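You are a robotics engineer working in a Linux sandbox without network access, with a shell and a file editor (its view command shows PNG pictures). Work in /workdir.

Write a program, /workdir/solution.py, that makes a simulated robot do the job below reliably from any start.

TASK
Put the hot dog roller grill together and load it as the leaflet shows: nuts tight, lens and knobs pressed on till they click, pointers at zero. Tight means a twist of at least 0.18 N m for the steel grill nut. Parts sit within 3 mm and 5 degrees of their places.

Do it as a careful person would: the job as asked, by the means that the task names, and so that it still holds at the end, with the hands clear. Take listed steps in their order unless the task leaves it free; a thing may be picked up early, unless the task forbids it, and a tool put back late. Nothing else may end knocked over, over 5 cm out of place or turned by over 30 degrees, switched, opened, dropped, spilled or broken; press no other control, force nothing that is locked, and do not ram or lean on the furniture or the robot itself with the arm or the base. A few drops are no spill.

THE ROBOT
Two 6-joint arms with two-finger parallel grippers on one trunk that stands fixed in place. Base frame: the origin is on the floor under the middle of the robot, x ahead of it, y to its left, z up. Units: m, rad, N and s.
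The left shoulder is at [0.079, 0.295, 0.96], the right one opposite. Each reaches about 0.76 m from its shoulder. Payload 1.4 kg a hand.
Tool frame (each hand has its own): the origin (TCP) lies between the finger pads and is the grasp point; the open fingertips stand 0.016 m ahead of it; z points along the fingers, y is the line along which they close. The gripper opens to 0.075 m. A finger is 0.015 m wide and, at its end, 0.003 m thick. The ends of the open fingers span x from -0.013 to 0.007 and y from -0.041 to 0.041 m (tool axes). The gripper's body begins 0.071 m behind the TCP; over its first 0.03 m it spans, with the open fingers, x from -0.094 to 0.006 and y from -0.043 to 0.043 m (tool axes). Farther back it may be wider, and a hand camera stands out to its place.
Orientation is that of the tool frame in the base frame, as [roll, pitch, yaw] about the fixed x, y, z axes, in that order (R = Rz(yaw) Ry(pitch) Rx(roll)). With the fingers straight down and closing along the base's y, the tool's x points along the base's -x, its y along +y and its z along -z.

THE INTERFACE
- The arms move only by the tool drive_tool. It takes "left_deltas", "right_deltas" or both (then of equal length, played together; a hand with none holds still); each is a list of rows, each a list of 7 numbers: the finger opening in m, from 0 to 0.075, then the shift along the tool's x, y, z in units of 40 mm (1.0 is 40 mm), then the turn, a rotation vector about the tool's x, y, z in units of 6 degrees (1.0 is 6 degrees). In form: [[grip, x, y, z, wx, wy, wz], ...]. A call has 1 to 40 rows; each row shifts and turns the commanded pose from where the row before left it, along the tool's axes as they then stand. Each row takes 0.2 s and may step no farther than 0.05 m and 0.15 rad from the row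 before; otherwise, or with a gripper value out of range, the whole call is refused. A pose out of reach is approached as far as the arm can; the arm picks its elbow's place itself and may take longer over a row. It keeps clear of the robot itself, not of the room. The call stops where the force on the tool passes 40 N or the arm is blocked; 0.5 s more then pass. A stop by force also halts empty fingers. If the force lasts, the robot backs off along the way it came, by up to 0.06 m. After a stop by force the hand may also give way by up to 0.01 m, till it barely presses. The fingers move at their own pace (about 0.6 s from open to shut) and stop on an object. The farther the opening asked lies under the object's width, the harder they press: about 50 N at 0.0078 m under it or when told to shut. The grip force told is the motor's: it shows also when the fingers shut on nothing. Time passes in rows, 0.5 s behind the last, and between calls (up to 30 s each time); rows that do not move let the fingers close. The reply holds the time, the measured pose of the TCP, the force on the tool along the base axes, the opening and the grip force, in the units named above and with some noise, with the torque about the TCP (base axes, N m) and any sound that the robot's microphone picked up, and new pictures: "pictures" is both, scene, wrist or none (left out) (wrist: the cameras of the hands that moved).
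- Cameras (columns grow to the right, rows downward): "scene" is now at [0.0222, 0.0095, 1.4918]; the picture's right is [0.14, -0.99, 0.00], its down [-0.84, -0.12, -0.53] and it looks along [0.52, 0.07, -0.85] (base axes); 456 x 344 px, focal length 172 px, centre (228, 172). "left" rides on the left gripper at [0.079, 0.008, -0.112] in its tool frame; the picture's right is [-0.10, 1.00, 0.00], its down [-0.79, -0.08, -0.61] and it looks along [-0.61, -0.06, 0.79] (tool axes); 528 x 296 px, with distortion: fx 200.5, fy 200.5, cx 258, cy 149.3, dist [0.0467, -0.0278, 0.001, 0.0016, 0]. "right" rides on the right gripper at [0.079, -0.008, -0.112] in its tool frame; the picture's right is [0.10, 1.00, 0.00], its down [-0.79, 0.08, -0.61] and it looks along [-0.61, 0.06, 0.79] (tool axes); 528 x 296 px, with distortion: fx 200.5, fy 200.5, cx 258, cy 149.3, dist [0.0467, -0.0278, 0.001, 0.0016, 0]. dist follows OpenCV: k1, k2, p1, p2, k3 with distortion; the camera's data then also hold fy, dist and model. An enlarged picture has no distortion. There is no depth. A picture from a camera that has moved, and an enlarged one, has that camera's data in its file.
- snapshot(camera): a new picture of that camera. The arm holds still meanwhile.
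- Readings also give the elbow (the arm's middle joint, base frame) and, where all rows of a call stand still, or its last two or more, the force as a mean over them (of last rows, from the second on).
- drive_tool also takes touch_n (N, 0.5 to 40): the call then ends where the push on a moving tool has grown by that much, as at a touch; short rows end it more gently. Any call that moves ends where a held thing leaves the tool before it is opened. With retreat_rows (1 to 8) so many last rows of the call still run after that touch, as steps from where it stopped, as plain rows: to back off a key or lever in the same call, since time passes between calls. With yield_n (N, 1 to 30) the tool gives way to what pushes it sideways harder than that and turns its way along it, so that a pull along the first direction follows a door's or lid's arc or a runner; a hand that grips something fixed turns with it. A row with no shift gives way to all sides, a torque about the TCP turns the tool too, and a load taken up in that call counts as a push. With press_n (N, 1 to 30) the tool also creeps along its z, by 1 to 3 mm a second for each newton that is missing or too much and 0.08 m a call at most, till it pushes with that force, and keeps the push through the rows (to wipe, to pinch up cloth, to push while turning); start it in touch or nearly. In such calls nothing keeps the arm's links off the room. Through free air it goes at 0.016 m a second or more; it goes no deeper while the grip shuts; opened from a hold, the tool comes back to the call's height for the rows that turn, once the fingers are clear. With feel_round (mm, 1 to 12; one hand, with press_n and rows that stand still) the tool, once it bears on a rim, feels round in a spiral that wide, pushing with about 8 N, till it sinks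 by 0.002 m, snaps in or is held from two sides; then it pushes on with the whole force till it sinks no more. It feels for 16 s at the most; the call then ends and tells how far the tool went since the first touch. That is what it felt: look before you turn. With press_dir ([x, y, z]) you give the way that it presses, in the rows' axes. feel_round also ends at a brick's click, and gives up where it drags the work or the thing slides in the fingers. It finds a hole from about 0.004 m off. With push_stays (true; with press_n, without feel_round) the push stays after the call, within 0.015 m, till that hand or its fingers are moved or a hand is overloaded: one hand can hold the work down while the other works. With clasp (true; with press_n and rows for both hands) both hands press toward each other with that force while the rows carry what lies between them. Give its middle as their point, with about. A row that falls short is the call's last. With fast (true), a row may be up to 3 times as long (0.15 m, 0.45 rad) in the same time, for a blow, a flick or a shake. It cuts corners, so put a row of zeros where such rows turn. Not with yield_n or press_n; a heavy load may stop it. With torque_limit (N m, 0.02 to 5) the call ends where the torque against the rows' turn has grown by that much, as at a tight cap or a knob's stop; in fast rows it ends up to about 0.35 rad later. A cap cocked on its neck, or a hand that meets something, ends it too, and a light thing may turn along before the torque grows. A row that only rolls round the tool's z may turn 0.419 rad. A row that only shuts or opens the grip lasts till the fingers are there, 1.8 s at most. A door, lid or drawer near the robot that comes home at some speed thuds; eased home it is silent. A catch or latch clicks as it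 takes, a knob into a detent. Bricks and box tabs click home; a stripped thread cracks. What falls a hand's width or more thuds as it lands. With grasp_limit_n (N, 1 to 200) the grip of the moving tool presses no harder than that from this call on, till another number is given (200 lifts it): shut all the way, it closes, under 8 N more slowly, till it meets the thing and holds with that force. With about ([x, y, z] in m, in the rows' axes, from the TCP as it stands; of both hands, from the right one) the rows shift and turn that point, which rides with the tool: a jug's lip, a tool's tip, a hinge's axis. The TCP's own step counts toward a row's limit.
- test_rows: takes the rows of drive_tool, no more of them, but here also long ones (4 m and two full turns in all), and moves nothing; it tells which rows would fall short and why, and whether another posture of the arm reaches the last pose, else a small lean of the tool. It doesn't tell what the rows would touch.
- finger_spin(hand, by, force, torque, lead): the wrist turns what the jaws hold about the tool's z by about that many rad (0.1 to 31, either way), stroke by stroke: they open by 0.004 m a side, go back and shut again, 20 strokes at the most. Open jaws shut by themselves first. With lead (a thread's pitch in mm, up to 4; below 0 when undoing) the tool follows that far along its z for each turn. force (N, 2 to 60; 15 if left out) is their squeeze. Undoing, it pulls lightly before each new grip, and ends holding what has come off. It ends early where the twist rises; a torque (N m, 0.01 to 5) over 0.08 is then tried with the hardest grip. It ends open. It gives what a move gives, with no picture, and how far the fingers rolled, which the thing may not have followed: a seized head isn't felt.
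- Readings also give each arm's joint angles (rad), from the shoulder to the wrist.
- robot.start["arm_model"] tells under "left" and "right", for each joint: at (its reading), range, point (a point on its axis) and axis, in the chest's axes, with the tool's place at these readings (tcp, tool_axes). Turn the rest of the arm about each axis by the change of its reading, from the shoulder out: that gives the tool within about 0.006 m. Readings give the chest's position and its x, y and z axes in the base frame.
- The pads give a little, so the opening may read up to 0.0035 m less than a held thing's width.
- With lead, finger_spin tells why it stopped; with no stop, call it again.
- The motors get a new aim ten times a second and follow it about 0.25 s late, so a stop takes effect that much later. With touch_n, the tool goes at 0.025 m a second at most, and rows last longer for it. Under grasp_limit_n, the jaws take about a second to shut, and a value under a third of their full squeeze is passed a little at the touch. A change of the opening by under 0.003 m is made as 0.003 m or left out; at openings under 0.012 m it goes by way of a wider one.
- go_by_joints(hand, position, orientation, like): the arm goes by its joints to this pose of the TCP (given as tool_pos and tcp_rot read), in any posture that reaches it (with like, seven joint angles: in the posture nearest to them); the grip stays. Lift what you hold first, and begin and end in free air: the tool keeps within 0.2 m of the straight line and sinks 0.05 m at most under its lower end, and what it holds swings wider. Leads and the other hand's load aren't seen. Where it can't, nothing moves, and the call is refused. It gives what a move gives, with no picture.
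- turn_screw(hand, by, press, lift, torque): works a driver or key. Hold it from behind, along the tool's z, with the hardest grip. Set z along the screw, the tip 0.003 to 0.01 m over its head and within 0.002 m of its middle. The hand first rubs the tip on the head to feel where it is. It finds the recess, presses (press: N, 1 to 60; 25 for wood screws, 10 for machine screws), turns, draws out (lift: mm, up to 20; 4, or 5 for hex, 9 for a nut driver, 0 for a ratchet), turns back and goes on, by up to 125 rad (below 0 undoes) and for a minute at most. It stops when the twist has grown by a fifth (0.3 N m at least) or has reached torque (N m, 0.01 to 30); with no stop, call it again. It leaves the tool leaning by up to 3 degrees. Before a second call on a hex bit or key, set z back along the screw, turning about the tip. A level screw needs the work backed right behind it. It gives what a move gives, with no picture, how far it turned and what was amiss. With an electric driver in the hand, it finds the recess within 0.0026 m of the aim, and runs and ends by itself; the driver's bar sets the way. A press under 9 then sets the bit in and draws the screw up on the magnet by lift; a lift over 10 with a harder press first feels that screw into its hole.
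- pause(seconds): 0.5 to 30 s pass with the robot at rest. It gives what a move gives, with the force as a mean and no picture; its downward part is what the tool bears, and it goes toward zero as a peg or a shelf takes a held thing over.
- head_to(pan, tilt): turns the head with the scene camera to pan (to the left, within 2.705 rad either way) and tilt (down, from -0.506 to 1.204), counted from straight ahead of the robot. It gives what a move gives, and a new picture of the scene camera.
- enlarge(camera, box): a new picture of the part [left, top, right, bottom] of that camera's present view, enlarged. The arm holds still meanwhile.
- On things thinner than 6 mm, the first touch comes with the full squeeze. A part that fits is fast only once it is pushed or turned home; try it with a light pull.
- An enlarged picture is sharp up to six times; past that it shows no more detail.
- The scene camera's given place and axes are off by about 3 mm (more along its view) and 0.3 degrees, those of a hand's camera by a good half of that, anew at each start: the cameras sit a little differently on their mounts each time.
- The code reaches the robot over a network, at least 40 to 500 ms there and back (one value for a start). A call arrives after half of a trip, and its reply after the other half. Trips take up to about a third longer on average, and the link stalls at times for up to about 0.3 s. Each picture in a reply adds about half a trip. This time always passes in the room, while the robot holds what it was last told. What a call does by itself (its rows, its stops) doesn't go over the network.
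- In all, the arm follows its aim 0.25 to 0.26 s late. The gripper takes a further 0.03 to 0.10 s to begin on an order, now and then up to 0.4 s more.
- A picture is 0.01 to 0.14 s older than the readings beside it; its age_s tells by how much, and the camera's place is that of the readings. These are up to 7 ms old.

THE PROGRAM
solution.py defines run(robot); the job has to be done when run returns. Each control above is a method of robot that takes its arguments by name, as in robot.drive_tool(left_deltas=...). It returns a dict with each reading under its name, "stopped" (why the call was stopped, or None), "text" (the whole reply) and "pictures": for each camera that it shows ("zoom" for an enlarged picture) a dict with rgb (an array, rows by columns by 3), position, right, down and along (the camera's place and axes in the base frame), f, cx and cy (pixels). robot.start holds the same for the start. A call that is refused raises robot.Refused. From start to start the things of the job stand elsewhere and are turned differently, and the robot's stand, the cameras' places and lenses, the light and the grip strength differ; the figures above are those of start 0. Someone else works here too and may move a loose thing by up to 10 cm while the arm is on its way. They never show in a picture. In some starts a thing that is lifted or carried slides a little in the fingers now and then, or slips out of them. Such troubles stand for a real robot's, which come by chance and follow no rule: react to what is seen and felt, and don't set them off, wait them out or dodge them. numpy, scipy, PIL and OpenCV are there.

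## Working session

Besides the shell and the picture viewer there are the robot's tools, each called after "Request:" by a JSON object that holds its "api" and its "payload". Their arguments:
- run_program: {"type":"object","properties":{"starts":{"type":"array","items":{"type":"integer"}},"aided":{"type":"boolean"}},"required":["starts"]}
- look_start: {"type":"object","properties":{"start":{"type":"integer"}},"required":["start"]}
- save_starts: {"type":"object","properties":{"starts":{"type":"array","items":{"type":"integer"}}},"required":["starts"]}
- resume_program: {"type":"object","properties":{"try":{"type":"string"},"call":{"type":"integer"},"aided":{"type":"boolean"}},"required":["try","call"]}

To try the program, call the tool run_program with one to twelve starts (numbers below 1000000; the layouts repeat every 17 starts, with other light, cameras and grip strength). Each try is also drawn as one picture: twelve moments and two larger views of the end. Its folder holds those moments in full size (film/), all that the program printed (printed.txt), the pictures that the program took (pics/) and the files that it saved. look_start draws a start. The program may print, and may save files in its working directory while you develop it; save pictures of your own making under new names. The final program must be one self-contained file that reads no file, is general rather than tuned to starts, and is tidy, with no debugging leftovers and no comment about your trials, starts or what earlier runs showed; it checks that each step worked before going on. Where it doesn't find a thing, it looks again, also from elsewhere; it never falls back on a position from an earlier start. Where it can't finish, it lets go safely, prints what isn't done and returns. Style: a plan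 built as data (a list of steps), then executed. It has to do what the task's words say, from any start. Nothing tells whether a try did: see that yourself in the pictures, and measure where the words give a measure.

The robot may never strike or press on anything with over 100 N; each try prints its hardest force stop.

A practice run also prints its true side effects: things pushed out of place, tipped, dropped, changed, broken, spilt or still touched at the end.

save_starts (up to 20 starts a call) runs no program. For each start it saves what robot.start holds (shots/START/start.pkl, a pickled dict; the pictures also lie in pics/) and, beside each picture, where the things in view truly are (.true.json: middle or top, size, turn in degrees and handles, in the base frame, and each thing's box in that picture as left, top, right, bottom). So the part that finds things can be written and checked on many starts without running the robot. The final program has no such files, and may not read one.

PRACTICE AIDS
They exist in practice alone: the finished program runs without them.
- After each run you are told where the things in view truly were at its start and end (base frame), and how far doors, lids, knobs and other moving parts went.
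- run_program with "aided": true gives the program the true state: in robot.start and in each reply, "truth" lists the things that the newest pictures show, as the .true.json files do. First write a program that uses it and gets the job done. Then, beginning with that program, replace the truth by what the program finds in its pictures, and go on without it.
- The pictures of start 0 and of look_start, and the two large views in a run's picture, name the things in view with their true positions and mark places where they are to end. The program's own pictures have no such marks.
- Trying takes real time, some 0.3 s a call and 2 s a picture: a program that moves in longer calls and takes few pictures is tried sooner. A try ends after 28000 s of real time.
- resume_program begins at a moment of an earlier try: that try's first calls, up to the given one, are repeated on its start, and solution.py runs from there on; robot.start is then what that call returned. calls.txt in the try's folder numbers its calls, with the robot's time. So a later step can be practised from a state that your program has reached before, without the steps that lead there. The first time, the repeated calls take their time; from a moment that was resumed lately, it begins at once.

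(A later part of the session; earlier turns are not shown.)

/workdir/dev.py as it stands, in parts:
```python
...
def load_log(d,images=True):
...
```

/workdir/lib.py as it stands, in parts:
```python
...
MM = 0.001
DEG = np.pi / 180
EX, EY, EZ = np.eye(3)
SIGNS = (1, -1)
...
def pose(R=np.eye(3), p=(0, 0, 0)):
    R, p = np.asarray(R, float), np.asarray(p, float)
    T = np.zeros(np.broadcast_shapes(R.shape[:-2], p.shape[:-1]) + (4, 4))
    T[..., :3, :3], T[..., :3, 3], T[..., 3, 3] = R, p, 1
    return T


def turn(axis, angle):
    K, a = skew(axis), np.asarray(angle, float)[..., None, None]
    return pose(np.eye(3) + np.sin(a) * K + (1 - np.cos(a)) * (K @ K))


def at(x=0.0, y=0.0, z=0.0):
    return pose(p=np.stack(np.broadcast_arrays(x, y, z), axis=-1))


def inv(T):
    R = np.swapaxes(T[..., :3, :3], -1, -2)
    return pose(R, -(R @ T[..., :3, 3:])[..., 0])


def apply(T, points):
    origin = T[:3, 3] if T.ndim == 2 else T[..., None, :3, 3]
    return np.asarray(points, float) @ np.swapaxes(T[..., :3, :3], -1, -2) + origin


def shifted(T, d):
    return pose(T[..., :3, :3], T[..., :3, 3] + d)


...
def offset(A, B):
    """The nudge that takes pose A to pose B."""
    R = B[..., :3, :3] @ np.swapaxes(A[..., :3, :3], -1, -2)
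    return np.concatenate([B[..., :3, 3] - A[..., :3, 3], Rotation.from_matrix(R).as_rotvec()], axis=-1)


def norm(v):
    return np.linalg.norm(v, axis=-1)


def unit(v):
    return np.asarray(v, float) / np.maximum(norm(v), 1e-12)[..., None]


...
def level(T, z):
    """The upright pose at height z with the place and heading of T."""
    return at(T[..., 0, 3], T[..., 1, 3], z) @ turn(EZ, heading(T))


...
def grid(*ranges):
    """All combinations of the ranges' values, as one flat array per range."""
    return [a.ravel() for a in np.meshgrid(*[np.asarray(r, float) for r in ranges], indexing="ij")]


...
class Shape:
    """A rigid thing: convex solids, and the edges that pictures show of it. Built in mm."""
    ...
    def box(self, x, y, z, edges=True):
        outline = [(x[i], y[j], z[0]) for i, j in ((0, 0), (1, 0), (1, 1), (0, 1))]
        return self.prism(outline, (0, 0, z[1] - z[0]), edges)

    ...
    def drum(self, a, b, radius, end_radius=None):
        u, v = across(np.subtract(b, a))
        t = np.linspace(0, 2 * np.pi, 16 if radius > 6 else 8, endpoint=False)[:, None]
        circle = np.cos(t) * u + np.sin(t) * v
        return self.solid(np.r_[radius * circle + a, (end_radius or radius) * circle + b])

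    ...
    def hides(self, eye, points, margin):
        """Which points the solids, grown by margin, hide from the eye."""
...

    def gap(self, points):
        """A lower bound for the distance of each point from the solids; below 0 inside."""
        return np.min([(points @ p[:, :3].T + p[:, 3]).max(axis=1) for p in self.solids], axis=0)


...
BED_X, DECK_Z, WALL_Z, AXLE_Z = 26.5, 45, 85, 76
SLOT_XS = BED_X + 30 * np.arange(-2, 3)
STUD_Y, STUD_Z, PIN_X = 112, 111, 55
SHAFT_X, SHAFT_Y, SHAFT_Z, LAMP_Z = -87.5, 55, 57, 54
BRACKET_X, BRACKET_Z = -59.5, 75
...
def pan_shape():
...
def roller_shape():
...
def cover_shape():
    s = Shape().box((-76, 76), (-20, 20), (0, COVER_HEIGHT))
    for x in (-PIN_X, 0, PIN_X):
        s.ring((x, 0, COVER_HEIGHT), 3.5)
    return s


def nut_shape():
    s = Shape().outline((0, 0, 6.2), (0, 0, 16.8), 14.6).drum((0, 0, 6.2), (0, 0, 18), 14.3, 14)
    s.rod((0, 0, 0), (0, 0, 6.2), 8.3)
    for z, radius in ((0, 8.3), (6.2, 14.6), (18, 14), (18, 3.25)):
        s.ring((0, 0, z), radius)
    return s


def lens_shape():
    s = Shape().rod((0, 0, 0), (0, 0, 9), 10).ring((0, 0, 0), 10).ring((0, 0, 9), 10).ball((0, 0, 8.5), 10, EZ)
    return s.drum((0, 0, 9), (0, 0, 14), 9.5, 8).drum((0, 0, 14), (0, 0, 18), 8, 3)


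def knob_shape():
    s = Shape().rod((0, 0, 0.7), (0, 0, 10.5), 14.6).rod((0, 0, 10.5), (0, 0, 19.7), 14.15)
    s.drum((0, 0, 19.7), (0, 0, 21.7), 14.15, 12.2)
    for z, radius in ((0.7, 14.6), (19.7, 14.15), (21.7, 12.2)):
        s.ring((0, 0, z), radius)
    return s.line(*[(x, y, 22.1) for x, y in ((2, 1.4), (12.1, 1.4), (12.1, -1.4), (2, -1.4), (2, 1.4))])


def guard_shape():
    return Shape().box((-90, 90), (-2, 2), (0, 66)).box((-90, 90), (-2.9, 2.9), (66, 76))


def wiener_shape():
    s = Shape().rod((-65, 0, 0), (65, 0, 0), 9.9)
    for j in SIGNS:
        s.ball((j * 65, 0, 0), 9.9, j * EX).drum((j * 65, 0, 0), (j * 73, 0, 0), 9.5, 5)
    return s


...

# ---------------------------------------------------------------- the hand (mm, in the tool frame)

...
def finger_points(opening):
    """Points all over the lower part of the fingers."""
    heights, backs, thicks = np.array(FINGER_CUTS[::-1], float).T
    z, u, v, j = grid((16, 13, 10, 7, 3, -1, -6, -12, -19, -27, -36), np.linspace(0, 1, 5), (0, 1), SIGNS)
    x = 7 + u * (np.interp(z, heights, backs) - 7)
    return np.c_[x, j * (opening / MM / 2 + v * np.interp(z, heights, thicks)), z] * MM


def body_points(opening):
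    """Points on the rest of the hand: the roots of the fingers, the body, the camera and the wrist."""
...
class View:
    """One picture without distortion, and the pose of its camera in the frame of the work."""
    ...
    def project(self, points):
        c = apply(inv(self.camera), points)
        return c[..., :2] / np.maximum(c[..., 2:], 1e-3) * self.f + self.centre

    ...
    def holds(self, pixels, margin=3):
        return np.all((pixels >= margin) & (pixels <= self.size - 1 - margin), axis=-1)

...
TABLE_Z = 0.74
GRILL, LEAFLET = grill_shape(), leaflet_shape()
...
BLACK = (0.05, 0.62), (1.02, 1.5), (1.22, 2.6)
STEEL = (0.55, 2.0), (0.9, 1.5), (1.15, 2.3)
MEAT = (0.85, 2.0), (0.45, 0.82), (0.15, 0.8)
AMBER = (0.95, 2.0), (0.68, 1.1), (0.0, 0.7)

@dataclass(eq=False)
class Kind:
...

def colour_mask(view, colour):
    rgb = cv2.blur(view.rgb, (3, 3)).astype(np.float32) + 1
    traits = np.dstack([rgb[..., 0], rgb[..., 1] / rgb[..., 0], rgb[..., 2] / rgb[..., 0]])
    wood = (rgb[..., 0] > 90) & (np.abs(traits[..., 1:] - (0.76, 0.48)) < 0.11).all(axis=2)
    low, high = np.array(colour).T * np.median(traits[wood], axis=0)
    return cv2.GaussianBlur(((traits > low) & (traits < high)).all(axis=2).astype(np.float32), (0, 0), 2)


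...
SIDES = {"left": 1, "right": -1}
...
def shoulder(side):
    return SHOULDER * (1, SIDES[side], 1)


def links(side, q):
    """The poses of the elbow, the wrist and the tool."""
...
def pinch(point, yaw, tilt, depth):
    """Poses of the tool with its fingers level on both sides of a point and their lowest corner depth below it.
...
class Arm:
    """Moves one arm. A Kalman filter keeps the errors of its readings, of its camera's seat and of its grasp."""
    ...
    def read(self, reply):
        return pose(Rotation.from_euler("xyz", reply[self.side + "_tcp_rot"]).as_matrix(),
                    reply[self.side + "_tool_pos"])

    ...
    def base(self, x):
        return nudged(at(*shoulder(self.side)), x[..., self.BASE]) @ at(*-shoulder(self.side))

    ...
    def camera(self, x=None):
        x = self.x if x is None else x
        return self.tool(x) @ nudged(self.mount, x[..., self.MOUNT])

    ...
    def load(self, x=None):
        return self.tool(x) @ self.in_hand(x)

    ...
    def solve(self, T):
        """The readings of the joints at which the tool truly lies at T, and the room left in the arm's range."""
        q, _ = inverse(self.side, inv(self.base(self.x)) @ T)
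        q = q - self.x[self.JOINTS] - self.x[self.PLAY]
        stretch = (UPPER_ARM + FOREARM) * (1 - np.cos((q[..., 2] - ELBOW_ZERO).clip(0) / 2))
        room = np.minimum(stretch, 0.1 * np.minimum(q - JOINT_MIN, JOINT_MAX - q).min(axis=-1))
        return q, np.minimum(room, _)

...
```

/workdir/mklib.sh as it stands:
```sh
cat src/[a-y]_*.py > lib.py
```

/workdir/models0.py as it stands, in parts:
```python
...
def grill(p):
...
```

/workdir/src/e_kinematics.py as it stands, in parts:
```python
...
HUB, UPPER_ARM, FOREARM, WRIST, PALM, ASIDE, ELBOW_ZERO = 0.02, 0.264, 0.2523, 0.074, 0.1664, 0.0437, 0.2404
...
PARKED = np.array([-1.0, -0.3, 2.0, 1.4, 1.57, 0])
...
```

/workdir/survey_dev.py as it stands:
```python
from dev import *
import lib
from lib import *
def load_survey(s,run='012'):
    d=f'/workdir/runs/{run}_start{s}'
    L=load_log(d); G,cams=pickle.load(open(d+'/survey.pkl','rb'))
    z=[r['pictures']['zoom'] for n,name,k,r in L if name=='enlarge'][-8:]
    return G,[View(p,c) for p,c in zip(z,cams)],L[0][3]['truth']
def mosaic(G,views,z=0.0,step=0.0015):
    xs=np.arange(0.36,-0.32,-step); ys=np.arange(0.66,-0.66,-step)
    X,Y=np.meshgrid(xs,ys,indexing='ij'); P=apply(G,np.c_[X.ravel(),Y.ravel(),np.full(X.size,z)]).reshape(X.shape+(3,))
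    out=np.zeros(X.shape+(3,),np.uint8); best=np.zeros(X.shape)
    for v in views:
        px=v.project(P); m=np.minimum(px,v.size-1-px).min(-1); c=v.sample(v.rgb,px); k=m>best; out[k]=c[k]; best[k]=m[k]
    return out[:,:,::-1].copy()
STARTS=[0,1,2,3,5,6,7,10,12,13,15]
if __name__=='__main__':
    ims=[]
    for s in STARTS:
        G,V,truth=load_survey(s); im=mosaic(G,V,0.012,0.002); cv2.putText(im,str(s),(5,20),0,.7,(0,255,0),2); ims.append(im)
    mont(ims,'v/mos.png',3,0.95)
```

View /workdir/v/a.png

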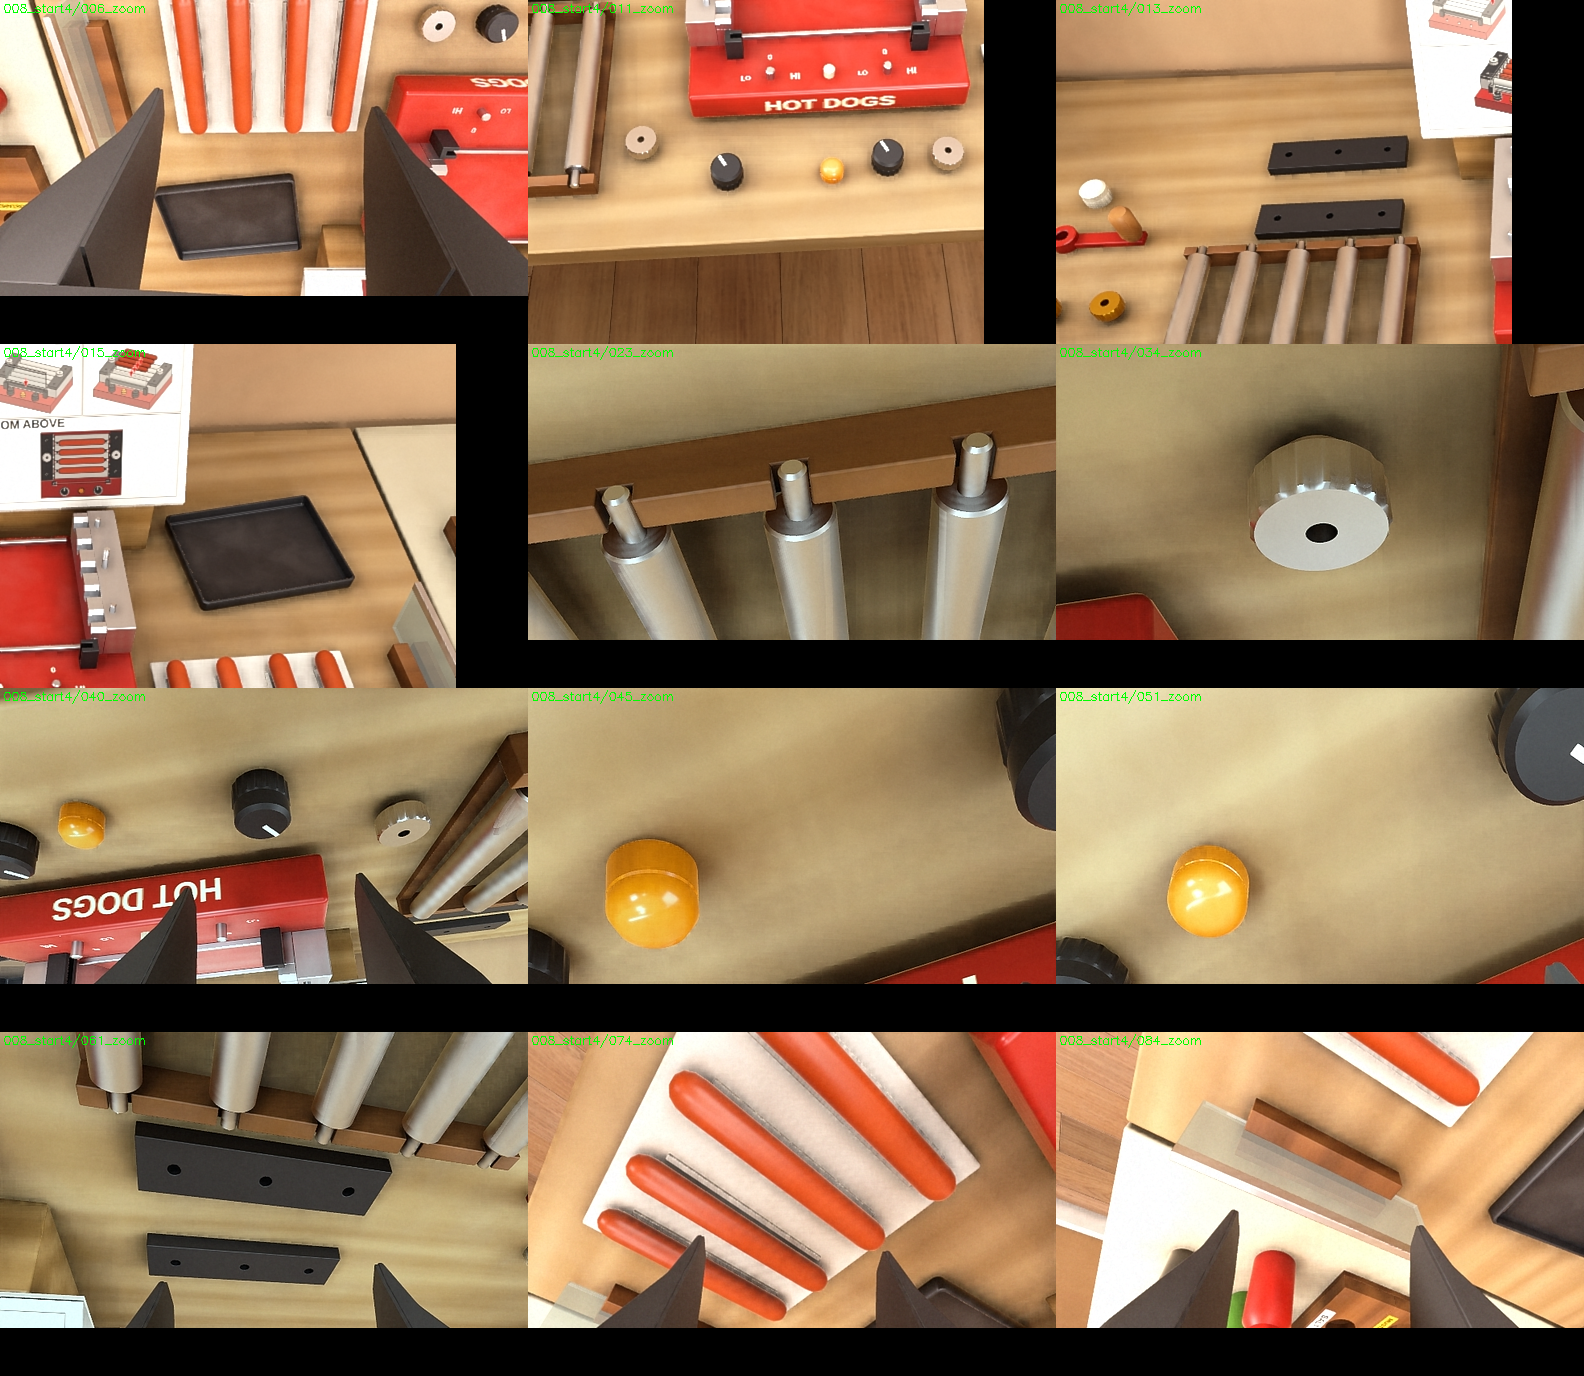

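```bash
cd /workdir && python3 - <<'E'
s=open('src/b_shape.py').read()
i=s.index("    def gap(")
s=s[:i]+'''    def gap(self, points, most):
        """A lower bound for each point's distance from the solids, up to most; below 0 inside."""
        def near(points, corners):
            return np.all((points > corners.min(axis=0) - most) & (points < corners.max(axis=0) + most), axis=1)

        gaps = np.full(len(points), float(most))
        rows = np.flatnonzero(near(points, np.concatenate(self.corners)))
        for planes, corners in zip(self.solids, self.corners) if len(rows) else ():
            close = rows[near(points[rows], corners)]
            gaps[close] = np.minimum(gaps[close], (points[close] @ planes[:, :3].T + planes[:, 3]).max(axis=1))
        return gaps


'''
open('src/b_shape.py','w').write(s)
s=open('src/c_kit.py').read()
s=s.replace('''# ---------------------------------------------------------------- the hand''','''def neighbours_shape():
    """The room left to whatever stands beside the work, in the grill's frame."""
    return Shape().box((-250, 300), (515, 900), (0, 110), False).box((-250, 300), (-900, -510), (0, 170), False)


def rack_shape():
    """The piece of the rack under one roller, in the roller's frame."""
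    s = Shape()
    for j in SIGNS:
        s.box((j * 89, j * 104), (-25, 25), (-20, 1), False)
    return s


def tray_shape():
    """The piece of the tray under one wiener, in the wiener's frame."""
    return Shape().box((-85, 85), (-25, 25), (-16, -10), False)


def holder_shape():
    return Shape().box((-56, 56), (-19, 19), (-4, 18), False)


# ---------------------------------------------------------------- the hand''')
open('src/c_kit.py','w').write(s)

s=open('src/e_kinds.py').read()
i=s.index("@dataclass"); j=s.index("def colour_mask")
s=s[:i]+'''def pinches(xs, y, z, depth, tilts, yaws=(0, 180)):
    """Grasps at points along a part's x, with the fingers depth below z (mm, degrees)."""
    x, yaw, tilt = grid(xs, yaws, tilts)
    return pinch((x, y, z), yaw, tilt, depth)


def rolls(angles):
    return (turn(EZ, [[0], [np.pi]]) @ turn(EX, np.asarray(angles) * DEG)).reshape(-1, 4, 4)


@dataclass(eq=False)
class Kind:
    """A kind of part. Sizes are in mm, angles in degrees."""
    name: str
    count: int
    shape: Shape
    colour: tuple
    face: tuple  # half the length and width of the face that shows from above, and its height
    rest: float  # height of its origin over the table, as it is laid out
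    period: float  # the turn about the upright after which it looks the same; 0 if it is round
    holds: np.ndarray  # poses of the tool on it
    twins: np.ndarray  # turns that leave it the same
    width: float  # between the fingers
    play: float  # room between each finger and the part as they come
    lift: float  # how far it goes straight down into its place
    stand: Shape = None  # what it is laid out on
    squeeze: float = 200  # N


TILTS = np.arange(-20, 46, 5)
ALL_ROUND = turn(EZ, np.arange(0, 360, 10) * DEG)
PAN = Kind("drip pan", 1, pan_shape(), BLACK, (86, 65, 16), 0, 180,
           pinches(np.arange(-60, 61, 15), -64.25, 16, 9.5, TILTS), rolls([0]), 1.5, 9, 40)
ROLLER = Kind("roller", 5, roller_shape(), STEEL, (88, 11, 0), 20, 180,
              pinches(np.arange(-45, 46, 15), 0, 0, 7, TILTS, [0]), rolls(np.arange(-48, 49, 6)), 22, 7, 20,
              rack_shape())
COVER = Kind("axle cover", 2, cover_shape(), BLACK, (76, 20, 8), 0, 180,
             pinches(np.arange(-64, 65, 8), 0, 12, 8.5, TILTS, [0]), rolls([0]), 40, 14, 32)
NUT = Kind("nut", 2, nut_shape(), STEEL, (14, 14, 15), 0, 0,
           pinches([0], 0, 12, 6, TILTS, [0]), ALL_ROUND, 29.5, 7, 12)
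LENS = Kind("lens", 1, lens_shape(), AMBER, (10, 10, 9), 0, 0,
            pinches([0], 0, 6, 3, TILTS, [0]), ALL_ROUND, 21, 7, 18)
KNOB = Kind("knob", 2, knob_shape(), BLACK, (15, 15, 12), 0, 0,
            pinches([0], 0, 12, 7, TILTS, np.arange(0, 360, 10)), np.eye(4)[None], 29.5, 7, 20)
GUARD = Kind("splash guard", 1, guard_shape(), STEEL, (90, 4, 71), 4, 180,
             pinches(np.arange(-70, 71, 10), 0, 76, 13, TILTS, [0]), rolls([0]), 6, 12, 36, holder_shape())
WIENER = Kind("wiener", 4, wiener_shape(), MEAT, (73, 10, 0), 16, 180,
              pinches((-15, 0, 15), 0, 0, 5, TILTS, [0]), rolls(np.arange(-42, 43, 6)), 20, 6, 20, tray_shape(), 4)
KINDS = PAN, WIENER, COVER, ROLLER, NUT, KNOB, LENS, GUARD


'''+s[j:]
open('src/f_kinds.py','w').write(s)
import os; os.remove('src/e_kinds.py'); os.rename('src/g_head.py','src/h_head.py'); os.rename('src/f_arm.py','src/g_arm.py')
E
cat > src/i_scene.py <<'E'
# ---------------------------------------------------------------- the scene, and planning in it

NEIGHBOURS = neighbours_shape()


@dataclass(eq=False)
class Thing:
    kind: Kind
    T: np.ndarray
    placed: bool = False


class Scene:
    """Where everything is believed to be."""

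    def __init__(self, grill):
        self.grill, self.things = grill, []
        self.fixtures = [(GRILL, grill), (LEAFLET, grill), (NEIGHBOURS, grill)]

    def solids(self, but=()):
        return self.fixtures + [(thing.kind.shape, thing.T) for thing in self.things if thing not in but]

    def gap(self, points, most, but=()):
        """For each set of points, its least distance from the table and from all that stands on it."""
        flat = points.reshape(-1, 3)
        gaps = np.minimum(flat[:, 2] - TABLE_Z + MM, most)
        for shape, T in self.solids(but):
            corners = apply(T, np.concatenate(shape.corners))
            near = np.flatnonzero(flat[:, 2] < corners[:, 2].max() + most)
            gaps[near] = np.minimum(gaps[near], shape.gap(apply(inv(T), flat[near]), most))
        return gaps.reshape(points.shape[:-1]).min(axis=-1)

    def clearance(self, arm, q, opening, but=()):
        """The room (m) around the arm at each set of joint readings, up to 12 mm."""
        elbow, wrist, tool = (arm.base(arm.x) @ T for T in links(arm.side, q + arm.x[arm.JOINTS] + arm.x[arm.PLAY]))
        forearm = np.linspace(elbow[:, :3, 3], wrist[:, :3, 3], 6, axis=1)
        return np.min([self.gap(apply(tool, finger_points(opening)), 0.012, but),
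                       self.gap(apply(tool, body_points(opening)), 0.018, but) - 0.006,
                       self.gap(forearm, 0.057, but) - 0.045], axis=0)


def rate_tools(scene, arm, tools, opening, lift):
    """The cost of bringing the open hand down to each of many poses; infinite where it can't be done."""
    flat = tools.reshape(-1, 4, 4)
    q, room = arm.solve(flat)
    room = np.minimum(room, arm.solve(shifted(flat, lift * MM * EZ))[1] + 0.003) / MM
    costs = np.full(len(flat), np.inf)
    rows = np.flatnonzero(room > 3)
    for part in np.array_split(rows, len(rows) // 300 + 1) if len(rows) else ():
        clear = scene.clearance(arm, q[part], opening * MM) / MM
        costs[part] = np.where(clear > 0.3, 0.1 * (6 - clear).clip(0) ** 2, np.inf) + 25 / room[part]
    return costs.reshape(tools.shape[:-2])


def lean(tools):
    """How far (degrees) the line between the fingers is from level."""
    return np.abs(np.arcsin(tools[..., 2, 1])) / DEG


def rate_drops(scene, arm, thing, home, holds):
    """For each hold, the best pose of the tool with the thing at home, and its cost."""
    kind = thing.kind
    tools = home @ kind.twins[:, None] @ holds
    before, thing.T = thing.T, home
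    costs = rate_tools(scene, arm, tools, kind.width + 5, kind.lift) + (lean(tools) / 25) ** 2
    thing.T = before
    best = costs.argmin(axis=0), np.arange(len(holds))
    return tools[best], costs[best]


def rate_picks(scene, arm, thing, holds):
    """For each hold, the best pose of the tool on the thing where it lies, and its cost."""
    kind = thing.kind
    tools = thing.T @ kind.twins[:, None] @ holds
    costs = rate_tools(scene, arm, tools, kind.width + 2 * kind.play, 20) + (lean(tools) / 20) ** 2
    best = costs.argmin(axis=0), np.arange(len(holds))
    return tools[best], costs[best]


def rate_holds(holds):
    """Holds near the middle of a thing and from above are the surer ones."""
    return (apply(holds, (0, 0, 0.01))[:, 0] / 0.04) ** 2 + (np.arccos(-holds[:, 2, 2]) / (35 * DEG)) ** 2


E
sh mklib.sh; cat > feas.py <<'E'
from dev import *
import lib,time,pickle
from lib import *
class R: pass
def fake(s):
    r=R(); r.start=pickle.load(open(f'shots/{s}/start.pkl','rb')); 
    tr=json.load(open(f'shots/{s}/pics/000_scene.true.json'))['things']
    g=[t for t in tr if t['name']=='roller grill'][0]; G=at(*g['centre'][:2],0.74)@turn(EZ,(g['yaw']+90)*DEG)
    sc=Scene(G); K={'pan':PAN,'roller':ROLLER,'cover':COVER,'guard':GUARD,'wiener':WIENER,'nut':NUT,'knob':KNOB}
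    for t in tr:
        k=K.get(t['name'].split()[-1])
        if k:
            T=at(*t['centre'][:2],0.74+k.rest*MM)@turn(EZ,(t['yaw']+90*(k in(COVER,KNOB)))*DEG); sc.things.append(Thing(k,T))
            if k.stand: sc.fixtures.append((k.stand,T))
    return sc,{h:Arm(r,h) for h in SIDES}
def H(x,y,z,yaw=0): return at(x*MM,y*MM,z*MM)@turn(EZ,yaw*DEG)
HOMES=[(PAN,H(BED_X,0,DECK_Z,90))]+[(ROLLER,H(x,0,AXLE_Z,90)) for x in SLOT_XS[::-1]]+[(COVER,H(BED_X,j*STUD_Y,WALL_Z)) for j in (-1,1)]+[(NUT,H(BED_X,j*STUD_Y,97)) for j in SIGNS]+[(KNOB,H(SHAFT_X,j*55,46)) for j in SIGNS]+[(GUARD,H(BRACKET_X,0,DECK_Z,90))]+[(WIENER,H(x+15,0,97,90)) for x in SLOT_XS[3::-1]]
def tilt(h): return np.arctan2(h[2,0],-h[2,2])/DEG
if __name__=='__main__':
  for s in [int(a) for a in sys.argv[1:]] or range(17):
    sc,arms=fake(s); t0=time.time(); out=[]
    for k,h in HOMES:
        home=sc.grill@h; c=[t for t in sc.things if t.kind is k and not t.placed] or [t for t in sc.things if t.kind is k][:1]
        th=min(c,key=lambda t:min(norm(t.T[:2,3]-shoulder(a)[:2]) for a in SIDES)); best=(np.inf,'-');info=''
        for a in arms.values():
            _,cd=rate_drops(sc,a,th,home,k.holds); P,cp=rate_picks(sc,a,th,k.holds); tot=cd+cp+rate_holds(k.holds); j=tot.argmin()
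            info+=a.side[0].upper()*int(np.isfinite(cp).any())+a.side[0]*int(np.isfinite(cd).any())
            if tot[j]<best[0]: best=(tot[j],f'{a.side[0]}{tot[j]:.0f}'+f'/t{tilt(k.holds[j]):.0f}x{k.holds[j][0,3]/MM:.0f}'*(k in(PAN,COVER,NUT,GUARD))+f'/l{lean(_[j]):.0f}'*(k in(ROLLER,WIENER)))
        out.append((k.name[:2] if not out or k is not last else '')+' '+(best[1] if best[0]<np.inf else f'[{info}]')); last=k
        if k not in(NUT,KNOB): th.T=home; th.placed=True
    print(s,f'{time.time()-t0:.0f}s',' '.join(out),flush=True)
E
(python3 feas.py 0 1 2 3 4 5 6 7 8 > v/f1.txt &  python3 feas.py 9 10 11 12 13 14 15 16 > v/f2.txt; wait); cat v/f1.txt v/f2.txt
```

```text
Traceback (most recent call last):
  File "/workdir/feas.py", line 26, in <module>
    _,cd=rate_drops(sc,a,th,home,k.holds); P,cp=rate_picks(sc,a,th,k.holds); tot=cd+cp+rate_holds(k.holds); j=tot.argmin()
                                                                                       ~~~~~~~~~~^^^^^^^^^
  File "/workdir/lib.py", line 1103, in rate_holds
    return (apply(holds, (0, 0, 0.01))[:, 0] / 0.04) ** 2 + (np.arccos(-holds[:, 2, 2]) / (35 * DEG)) ** 2
           ~~~~~~~~~~~~~~~~~~~~~~~~~~~~~~~~~~~~~~~~~~~~~~~^~~~~~~~~~~~~~~~~~~~~~~~~~~~~~~~~~~~~~~~~~~~~~~~
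ValueError: operands could not be broadcast together with shapes (252,3) (252,) 
Traceback (most recent call last):
  File "/workdir/feas.py", line 26, in <module>
    _,cd=rate_drops(sc,a,th,home,k.holds); P,cp=rate_picks(sc,a,th,k.holds); tot=cd+cp+rate_holds(k.holds); j=tot.argmin()
                                                                                       ~~~~~~~~~~^^^^^^^^^
  File "/workdir/lib.py", line 1103, in rate_holds
    return (apply(holds, (0, 0, 0.01))[:, 0] / 0.04) ** 2 + (np.arccos(-holds[:, 2, 2]) / (35 * DEG)) ** 2
           ~~~~~~~~~~~~~~~~~~~~~~~~~~~~~~~~~~~~~~~~~~~~~~~^~~~~~~~~~~~~~~~~~~~~~~~~~~~~~~~~~~~~~~~~~~~~~~~
ValueError: operands could not be broadcast together with shapes (252,3) (252,) 
```

```bash
cd /workdir && ls src && sed -i 's/(apply(holds, (0, 0, 0.01))\[:, 0\] \/ 0.04)/(holds[:, 0, 3] \/ 0.04)/' src/i_scene.py && sh mklib.sh && export OMP_NUM_THREADS=1 OPENBLAS_NUM_THREADS=1; (python3 feas.py 0 1 2 3 4 5 6 7 8 > v/f1.txt &  python3 feas.py 9 10 11 12 13 14 15 16 > v/f2.txt; wait); cat v/f1.txt v/f2.txt
```

```text
a_geom.py
b_shape.py
c_kit.py
d_vision.py
e_kinematics.py
f_kinds.py
g_arm.py
h_head.py
i_scene.py
kin0.py
0 7s dr [lr] ro l5/l36  l4/l36  l4/l36  l4/l18  l3/l12 ax [lr]  [l] nu l2/t-30x-7  r3/t-35x-8 kn l3  r3 sp r4/t-40x-3 wi [lR]  r6/l18  r5/l12  r4/l12
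1 8s dr [lRr] ro l4/l36  l4/l36  l4/l18  l4/l12  l3/l12 ax [lr]  [l] nu l2/t-30x-7  r2/t-35x-8 kn l3  r3 sp r3/t-35x-13 wi r8/l18  r6/l12  r4/l12  r4/l12
2 7s dr [l] ro l2/l12  l3/l6  l2/l6  l3/l6  l3/l6 ax [l]  l4/t-40x-15 nu l2/t-0x-0  l2/t15x3 kn l3  l3 sp [lR] wi l2/l6  l3/l6  l5/l6  [lR]
3 8s dr [lRr] ro l5/l36  l5/l36  l4/l36  l4/l36  l4/l12 ax [r]  l12/t-40x-71 nu l3/t-35x-8  r2/t-30x-7 kn l3  r3 sp r3/t-30x-13 wi r8/l18  r6/l18  r4/l12  r3/l12
4 7s dr [lr] ro l5/l36  l5/l36  l4/l36  l4/l36  l4/l12 ax [r]  [lr] nu l3/t-35x-8  r3/t-35x-8 kn l3  r3 sp r3/t-30x-13 wi r8/l18  r6/l18  r4/l12  r3/l12
5 12s dr r5/t-40x-6 ro r2/l6  r2/l6  r3/l6  r2/l6  r3/l6 ax r5/t-5x-41  [r] nu r2/t5x1  r2/t10x2 kn r3  r3 sp r4/t20x22 wi r3/l6  r2/l0  r2/l0  r2/l0
6 7s dr r5/t-40x21 ro l5/l36  l4/l36  l4/l36  l4/l18  l3/l12 ax [lr]  [l] nu l2/t-30x-7  r3/t-40x-9 kn l3  r3 sp r4/t-40x-3 wi [lR]  r6/l18  r5/l12  r4/l12
7 7s dr r5/t-40x21 ro l5/l36  l4/l36  l4/l36  l4/l18  l3/l12 ax [lr]  [l] nu l2/t-30x-7  r3/t-35x-8 kn l3  r4 sp r4/t-40x-3 wi [lR]  r7/l18  r5/l12  r4/l12
8 7s dr r6/t-45x22 ro l4/l30  l4/l36  l4/l18  l3/l12  l3/l12 ax [lr]  [l] nu l2/t-25x-5  r2/t-30x-7 kn l3  r3 sp r3/t-35x-3 wi r8/l18  r6/l12  r4/l12  r3/l12
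9 7s dr [lRr] ro l5/l36  l4/l36  l4/l36  l4/l18  l3/l12 ax [lr]  [l] nu l2/t-30x-7  r3/t-35x-8 kn l3  r3 sp r4/t-40x-3 wi [lR]  r6/l18  r5/l12  r4/l12
10 7s dr [lr] ro l5/l36  l4/l36  l4/l36  l4/l18  l3/l12 ax l8/t-45x-72  l4/t-45x-24 nu l2/t-30x-7  r3/t-35x-8 kn l3  r3 sp r4/t-40x-3 wi [lR]  r6/l18  r5/l12  r4/l12
11 7s dr r5/t-40x21 ro l5/l36  l4/l36  l4/l36  l4/l18  l3/l12 ax [lr]  [l] nu l2/t-30x-7  r3/t-35x-8 kn l3  r3 sp r4/t-40x-3 wi [lR]  r6/l18  r5/l12  r4/l12
12 7s dr r10/t-40x66 ro l4/l30  l4/l36  l4/l18  l3/l12  l3/l12 ax l7/t-45x16  [l] nu l2/t-25x-5  l3/t-40x-9 kn l3  l3 sp r6/t-45x-33 wi l10/l18  l6/l12  l4/l6  l3/l6
13 8s dr [lRr] ro l4/l36  l4/l36  l4/l36  l4/l12  l3/l12 ax [lr]  [l] nu l2/t-30x-7  r2/t-35x-8 kn l3  r3 sp r4/t-35x-13 wi r9/l18  r6/l18  r4/l12  r4/l12
14 7s dr [lRr] ro l5/l36  l4/l36  l4/l36  l4/l18  l3/l12 ax [lr]  [l] nu l2/t-30x-7  r3/t-35x-8 kn l3  r3 sp r4/t-40x-3 wi [lR]  r6/l18  r5/l12  r4/l12
15 11s dr r5/t-40x-6 ro r2/l6  r2/l6  r3/l6  r3/l6  r2/l6 ax r5/t-40x-39  [r] nu r2/t10x2  r2/t5x1 kn r3  r3 sp r3/t-30x-3 wi r3/l6  r2/l0  r2/l0  r2/l0
16 7s dr [lRr] ro l5/l36  l4/l36  l4/l36  l4/l18  l3/l12 ax [lr]  [l] nu l2/t-30x-7  r3/t-35x-8 kn l3  r3 sp r4/t-40x-3 wi [lR]  r6/l18  r5/l12  r4/l12
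```

```bash
cd /workdir && python3 - <<'E'
s=open('src/f_kinds.py').read()
s=s.replace("""    squeeze: float = 200  # N
""","""    squeeze: float = 200  # N
    twists: np.ndarray = field(default_factory=lambda: np.eye(4)[None])  # turns that the closing fingers may give it
""")
s=s.replace("rolls([0]), 1.5, 9, 40)","rolls([0]), 1.5, 10, 40,\n           twists=twists((0, -12, 12), (0, 8, 16, 24)))")
s=s.replace("rolls([0]), 40, 14, 32)","rolls([0]), 40, 16, 32,\n             twists=twists(np.arange(-30, 31, 6), [0]))")
s=s.replace("@dataclass(eq=False)\nclass Kind",'''def twists(yaws, leans):
    yaw, lean = grid(yaws, leans)
    return turn(EZ, yaw * DEG) @ turn(EX, lean * DEG)


@dataclass(eq=False)
class Kind''')
open('src/f_kinds.py','w').write(s)
s=open('src/i_scene.py').read()
i=s.index("def rate_picks"); j=s.index("def rate_holds")
s=s[:i]+'''def rate_picks(scene, arm, thing, holds):
    """For each hold, the best pose of the tool on the thing where it lies, and its cost."""
    kind = thing.kind
    pads = pose(p=apply(holds, [(0, 0, 0.01)])[:, 0])
    gripped = thing.T @ kind.twins[:, None, None] @ pads @ kind.twists[:, None] @ inv(pads)
    tools = gripped @ holds
    costs = rate_tools(scene, arm, tools, kind.width + 2 * kind.play, 20) + (lean(tools) / 20) ** 2
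    costs += (norm(offset(np.eye(4), kind.twists))[:, None] / (15 * DEG)) ** 2
    if len(kind.twists) > 1:
        able = np.isfinite(costs)
        gaps = scene.gap(apply(shifted(gripped[able], 5 * MM * EZ), kind.shape.points[::12]), 4 * MM, [thing])
        costs[able] += np.where(gaps > 0, 0, np.inf)
    tools, costs = tools.reshape(-1, len(holds), 4, 4), costs.reshape(-1, len(holds))
    best = costs.argmin(axis=0), np.arange(len(holds))
    return tools[best], costs[best]


'''+s[j:]
s=s.replace("return gaps.reshape(points.shape[:-1]).min(axis=-1)","return gaps.reshape(points.shape[:-1]).min(axis=-1, initial=most)")
open('src/i_scene.py','w').write(s)
s=open('feas.py').read()
s=s.replace("return np.arctan2(h[2,0],-h[2,2])/DEG","return -np.arctan2(h[2,0],-h[2,2])/DEG")
s=s.replace("for k,h in HOMES:","for k,h in [x for x in HOMES if x[0] in (PAN,COVER,WIENER,ROLLER)]:")
s=s.replace("H(x+15,0,97,90)","H(x+15,0,101,90)")
s=s.replace("        if k not in(NUT","        if k is ROLLER: out.pop()\n        if k not in(NUT")
s=s.replace("+f'/l{lean(_[j]):.0f}'","+f'/l{lean(P[j]):.0f}'*(k is PAN)+f'/l{lean(_[j]):.0f}'")
s=s.replace("(COVER,H(BED_X,j*STUD_Y,WALL_Z)) for j in (-1,1)","(COVER,H(BED_X,j*STUD_Y,WALL_Z)) for j in (1,-1)")
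open('feas.py','w').write(s)
E
sh mklib.sh && export OMP_NUM_THREADS=1 OPENBLAS_NUM_THREADS=1; (python3 feas.py 0 1 2 3 4 5 6 7 8 > v/f1.txt &  python3 feas.py 9 10 11 12 13 14 15 16 > v/f2.txt; wait); cat v/f1.txt v/f2.txt
```

```text
0 6s dr [lRr] ax l8/t40x1  l14/t45x-72 wi r5/l30  r4/l30  r4/l24  r3/l18
1 6s dr [lr] ax l6/t40x-15  [lr] wi r5/l30  r4/l30  r3/l24  r3/l18
2 7s dr [l] ax [l]  l4/t20x-51 wi l2/l6  l3/l6  l5/l6  [lR]
3 6s dr [lRr] ax l7/t40x-15  [Lr] wi r4/l30  r4/l24  r3/l18  r3/l12
4 6s dr r8/t25x34/l16 ax [lr]  [r] wi r4/l30  r4/l30  r3/l24  r3/l18
5 11s dr r5/t40x-6/l0 ax r3/t20x-11  [r] wi r3/l6  r2/l6  r2/l0  r2/l6
6 6s dr r5/t40x21/l0 ax [l]  [lr] wi r5/l30  r4/l30  r4/l24  r3/l18
7 6s dr r5/t40x21/l0 ax l6/t40x1  [lr] wi r5/l30  r4/l30  r4/l24  r3/l18
8 6s dr r7/t40x51/l0 ax l15/t40x9  [lr] wi r5/l30  r4/l30  r3/l18  r3/l18
9 6s dr r17/t-10x16/l24 ax l10/t40x1  [lr] wi r5/l30  r4/l30  r4/l24  r3/l18
10 6s dr r6/t45x22/l8 ax l5/t40x-23  l8/t45x-72 wi r5/l30  r4/l30  r4/l24  r3/l18
11 6s dr r5/t40x21/l0 ax l11/t40x-23  [lr] wi r5/l30  r4/l30  r4/l24  r3/l18
12 7s dr r10/t40x66/l0 ax l5/t40x17  [lr] wi r7/l42  l5/l18  l4/l12  l3/l12
13 7s dr [lRr] ax l7/t40x1  [lr] wi r5/l30  r4/l30  r4/l24  r3/l18
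14 6s dr [lRr] ax [l]  [lr] wi r5/l30  r4/l30  r4/l24  r3/l18
15 10s dr r5/t35x-5/l8 ax [r]  [r] wi r3/l6  r2/l0  r2/l0  r2/l0
16 6s dr [lRr] ax l11/t45x-24  [lr] wi r5/l30  r4/l30  r4/l24  r3/l18
```

```bash
cd /workdir && cat >> src/e_kinematics.py <<'E'
def arm_shape(side, q):
    """The bulk of an arm, in the base frame."""
    elbow, wrist, tool = links(side, q)
    joints = np.array([shoulder(side) - 0.03 * EZ, shoulder(side), elbow[:3, 3], wrist[:3, 3],
                       apply(tool, (-ASIDE, 0, -0.07)), tool[:3, 3]]) / MM
    s = Shape()
    for a, b in zip(joints, joints[1:]):
        s.drum(a - 25 * unit(b - a), b + 25 * unit(b - a), 50)
    return s.drum(joints[4], apply(tool, (0.1, 0, -0.115)) / MM, 30)


E
sh mklib.sh; cat > t2.py <<'E'
from survey_dev import *
import itertools
for s in (0,2,5,12,15):
    G,V,truth=load_survey(s); eye=V[0].camera[:3,3]
    spots=apply(G,np.c_[tuple(grid(np.arange(-0.22,0.3,0.02),np.arange(-0.5,0.53,0.02),[0.01]))])
    for side in SIDES:
        out=[]
        for fold in ((-0.3,2.0,1.4),(-0.9,2.7,1.2),(0.6,1.0,0.6),(-0.6,1.0,0.6)):
            out.append(' '.join(f'{arm_shape(side,np.r_[j,fold,1.57,0]).hides(eye,spots,0).mean()*100:2.0f}' for j in (-1.45,-1,-.5,0,.5,1,1.4)))
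        print(s,side[0],' | '.join(out))
for fold in ((-0.3,2.0,1.4),(-0.9,2.7,1.2),(0.6,1.0,0.6),(-0.6,1.0,0.6)): print([T[:3,3].round(2) for T in links('left',np.r_[0,fold,1.57,0])])
G,V,truth=load_survey(2); L=load_log('runs/012_start2'); r=[r for n,name,k,r in L if name=='snapshot'][0]; W=View(r['pictures']['scene'])
im=cv2.resize(W.rgb[:,:,::-1],None,fx=2,fy=2)
for side in SIDES:
    for c in arm_shape(side,PARKED).corners: cv2.polylines(im,[cv2.convexHull((W.project(c)*2).astype(np.int32))],True,(0,255,0))
cv2.imwrite('v/a.png',im)
E
python3 t2.py
```

```text
0 l  0  0  0  5 14 15  2 |  0  0  0  0  0  0  0 |  0  0  0  2 28 57 11 |  0  0  0  0  0  0  0
0 r  0  0  0  2  9 12  2 |  0  0  0  0  0  0  0 |  0  0  0  1 21 57 12 |  0  0  0  0  0  0  0
2 l 18 20 29 40 56 56 34 | 14 17 20 21 20 17 15 | 11 17 18 21 44 39  8 | 29 10  4  5  6  8 10
2 r  0  0  0  0  0  0  0 |  0  0  0  0  0  0  0 |  0  0  0  0  0 36 24 |  0  0  0  0  0  0  0
5 l  0  0  0  0  0  1  1 |  0  0  0  0  0  0  0 |  0  0  0  0  0 23 41 |  0  0  0  0  0  0  0
5 r  6  8 22 38 52 47 26 |  3  6  9 10  9  6  3 |  2  8 17 26 26 39 22 | 15  0  0  0  0  0  0
12 l  0  0  2 10 23 18  1 |  0  0  0  0  0  0  0 |  0  0  0 11 35 51  7 |  0  0  0  0  0  0  0
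12 r  0  0  0  0  3  5  1 |  0  0  0  0  0  0  0 |  0  0  0  0 11 54 11 |  0  0  0  0  0  0  0
15 l  0  0  0  0  0  0  1 |  0  0  0  0  0  0  0 |  0  0  0  0  0 21 41 |  0  0  0  0  0  0  0
15 r  4  7 20 38 52 45 24 |  0  4  8  9  8  5  2 |  0  6 16 27 27 37 23 | 13  0  0  0  0  0  0
[array([0.  , 0.3 , 1.21]), array([0.25, 0.3 , 1.24]), array([0.22, 0.3 , 1.  ])]
[array([-0.13,  0.3 ,  1.12]), array([0.13, 0.3 , 1.13]), array([0.12, 0.3 , 0.88])]
[array([0.23, 0.3 , 1.18]), array([0.48, 0.3 , 1.23]), array([0.64, 0.3 , 1.05])]
[array([-0.07,  0.3 ,  1.18]), array([-0.03,  0.3 ,  1.43]), array([0.2 , 0.3 , 1.52])]
```

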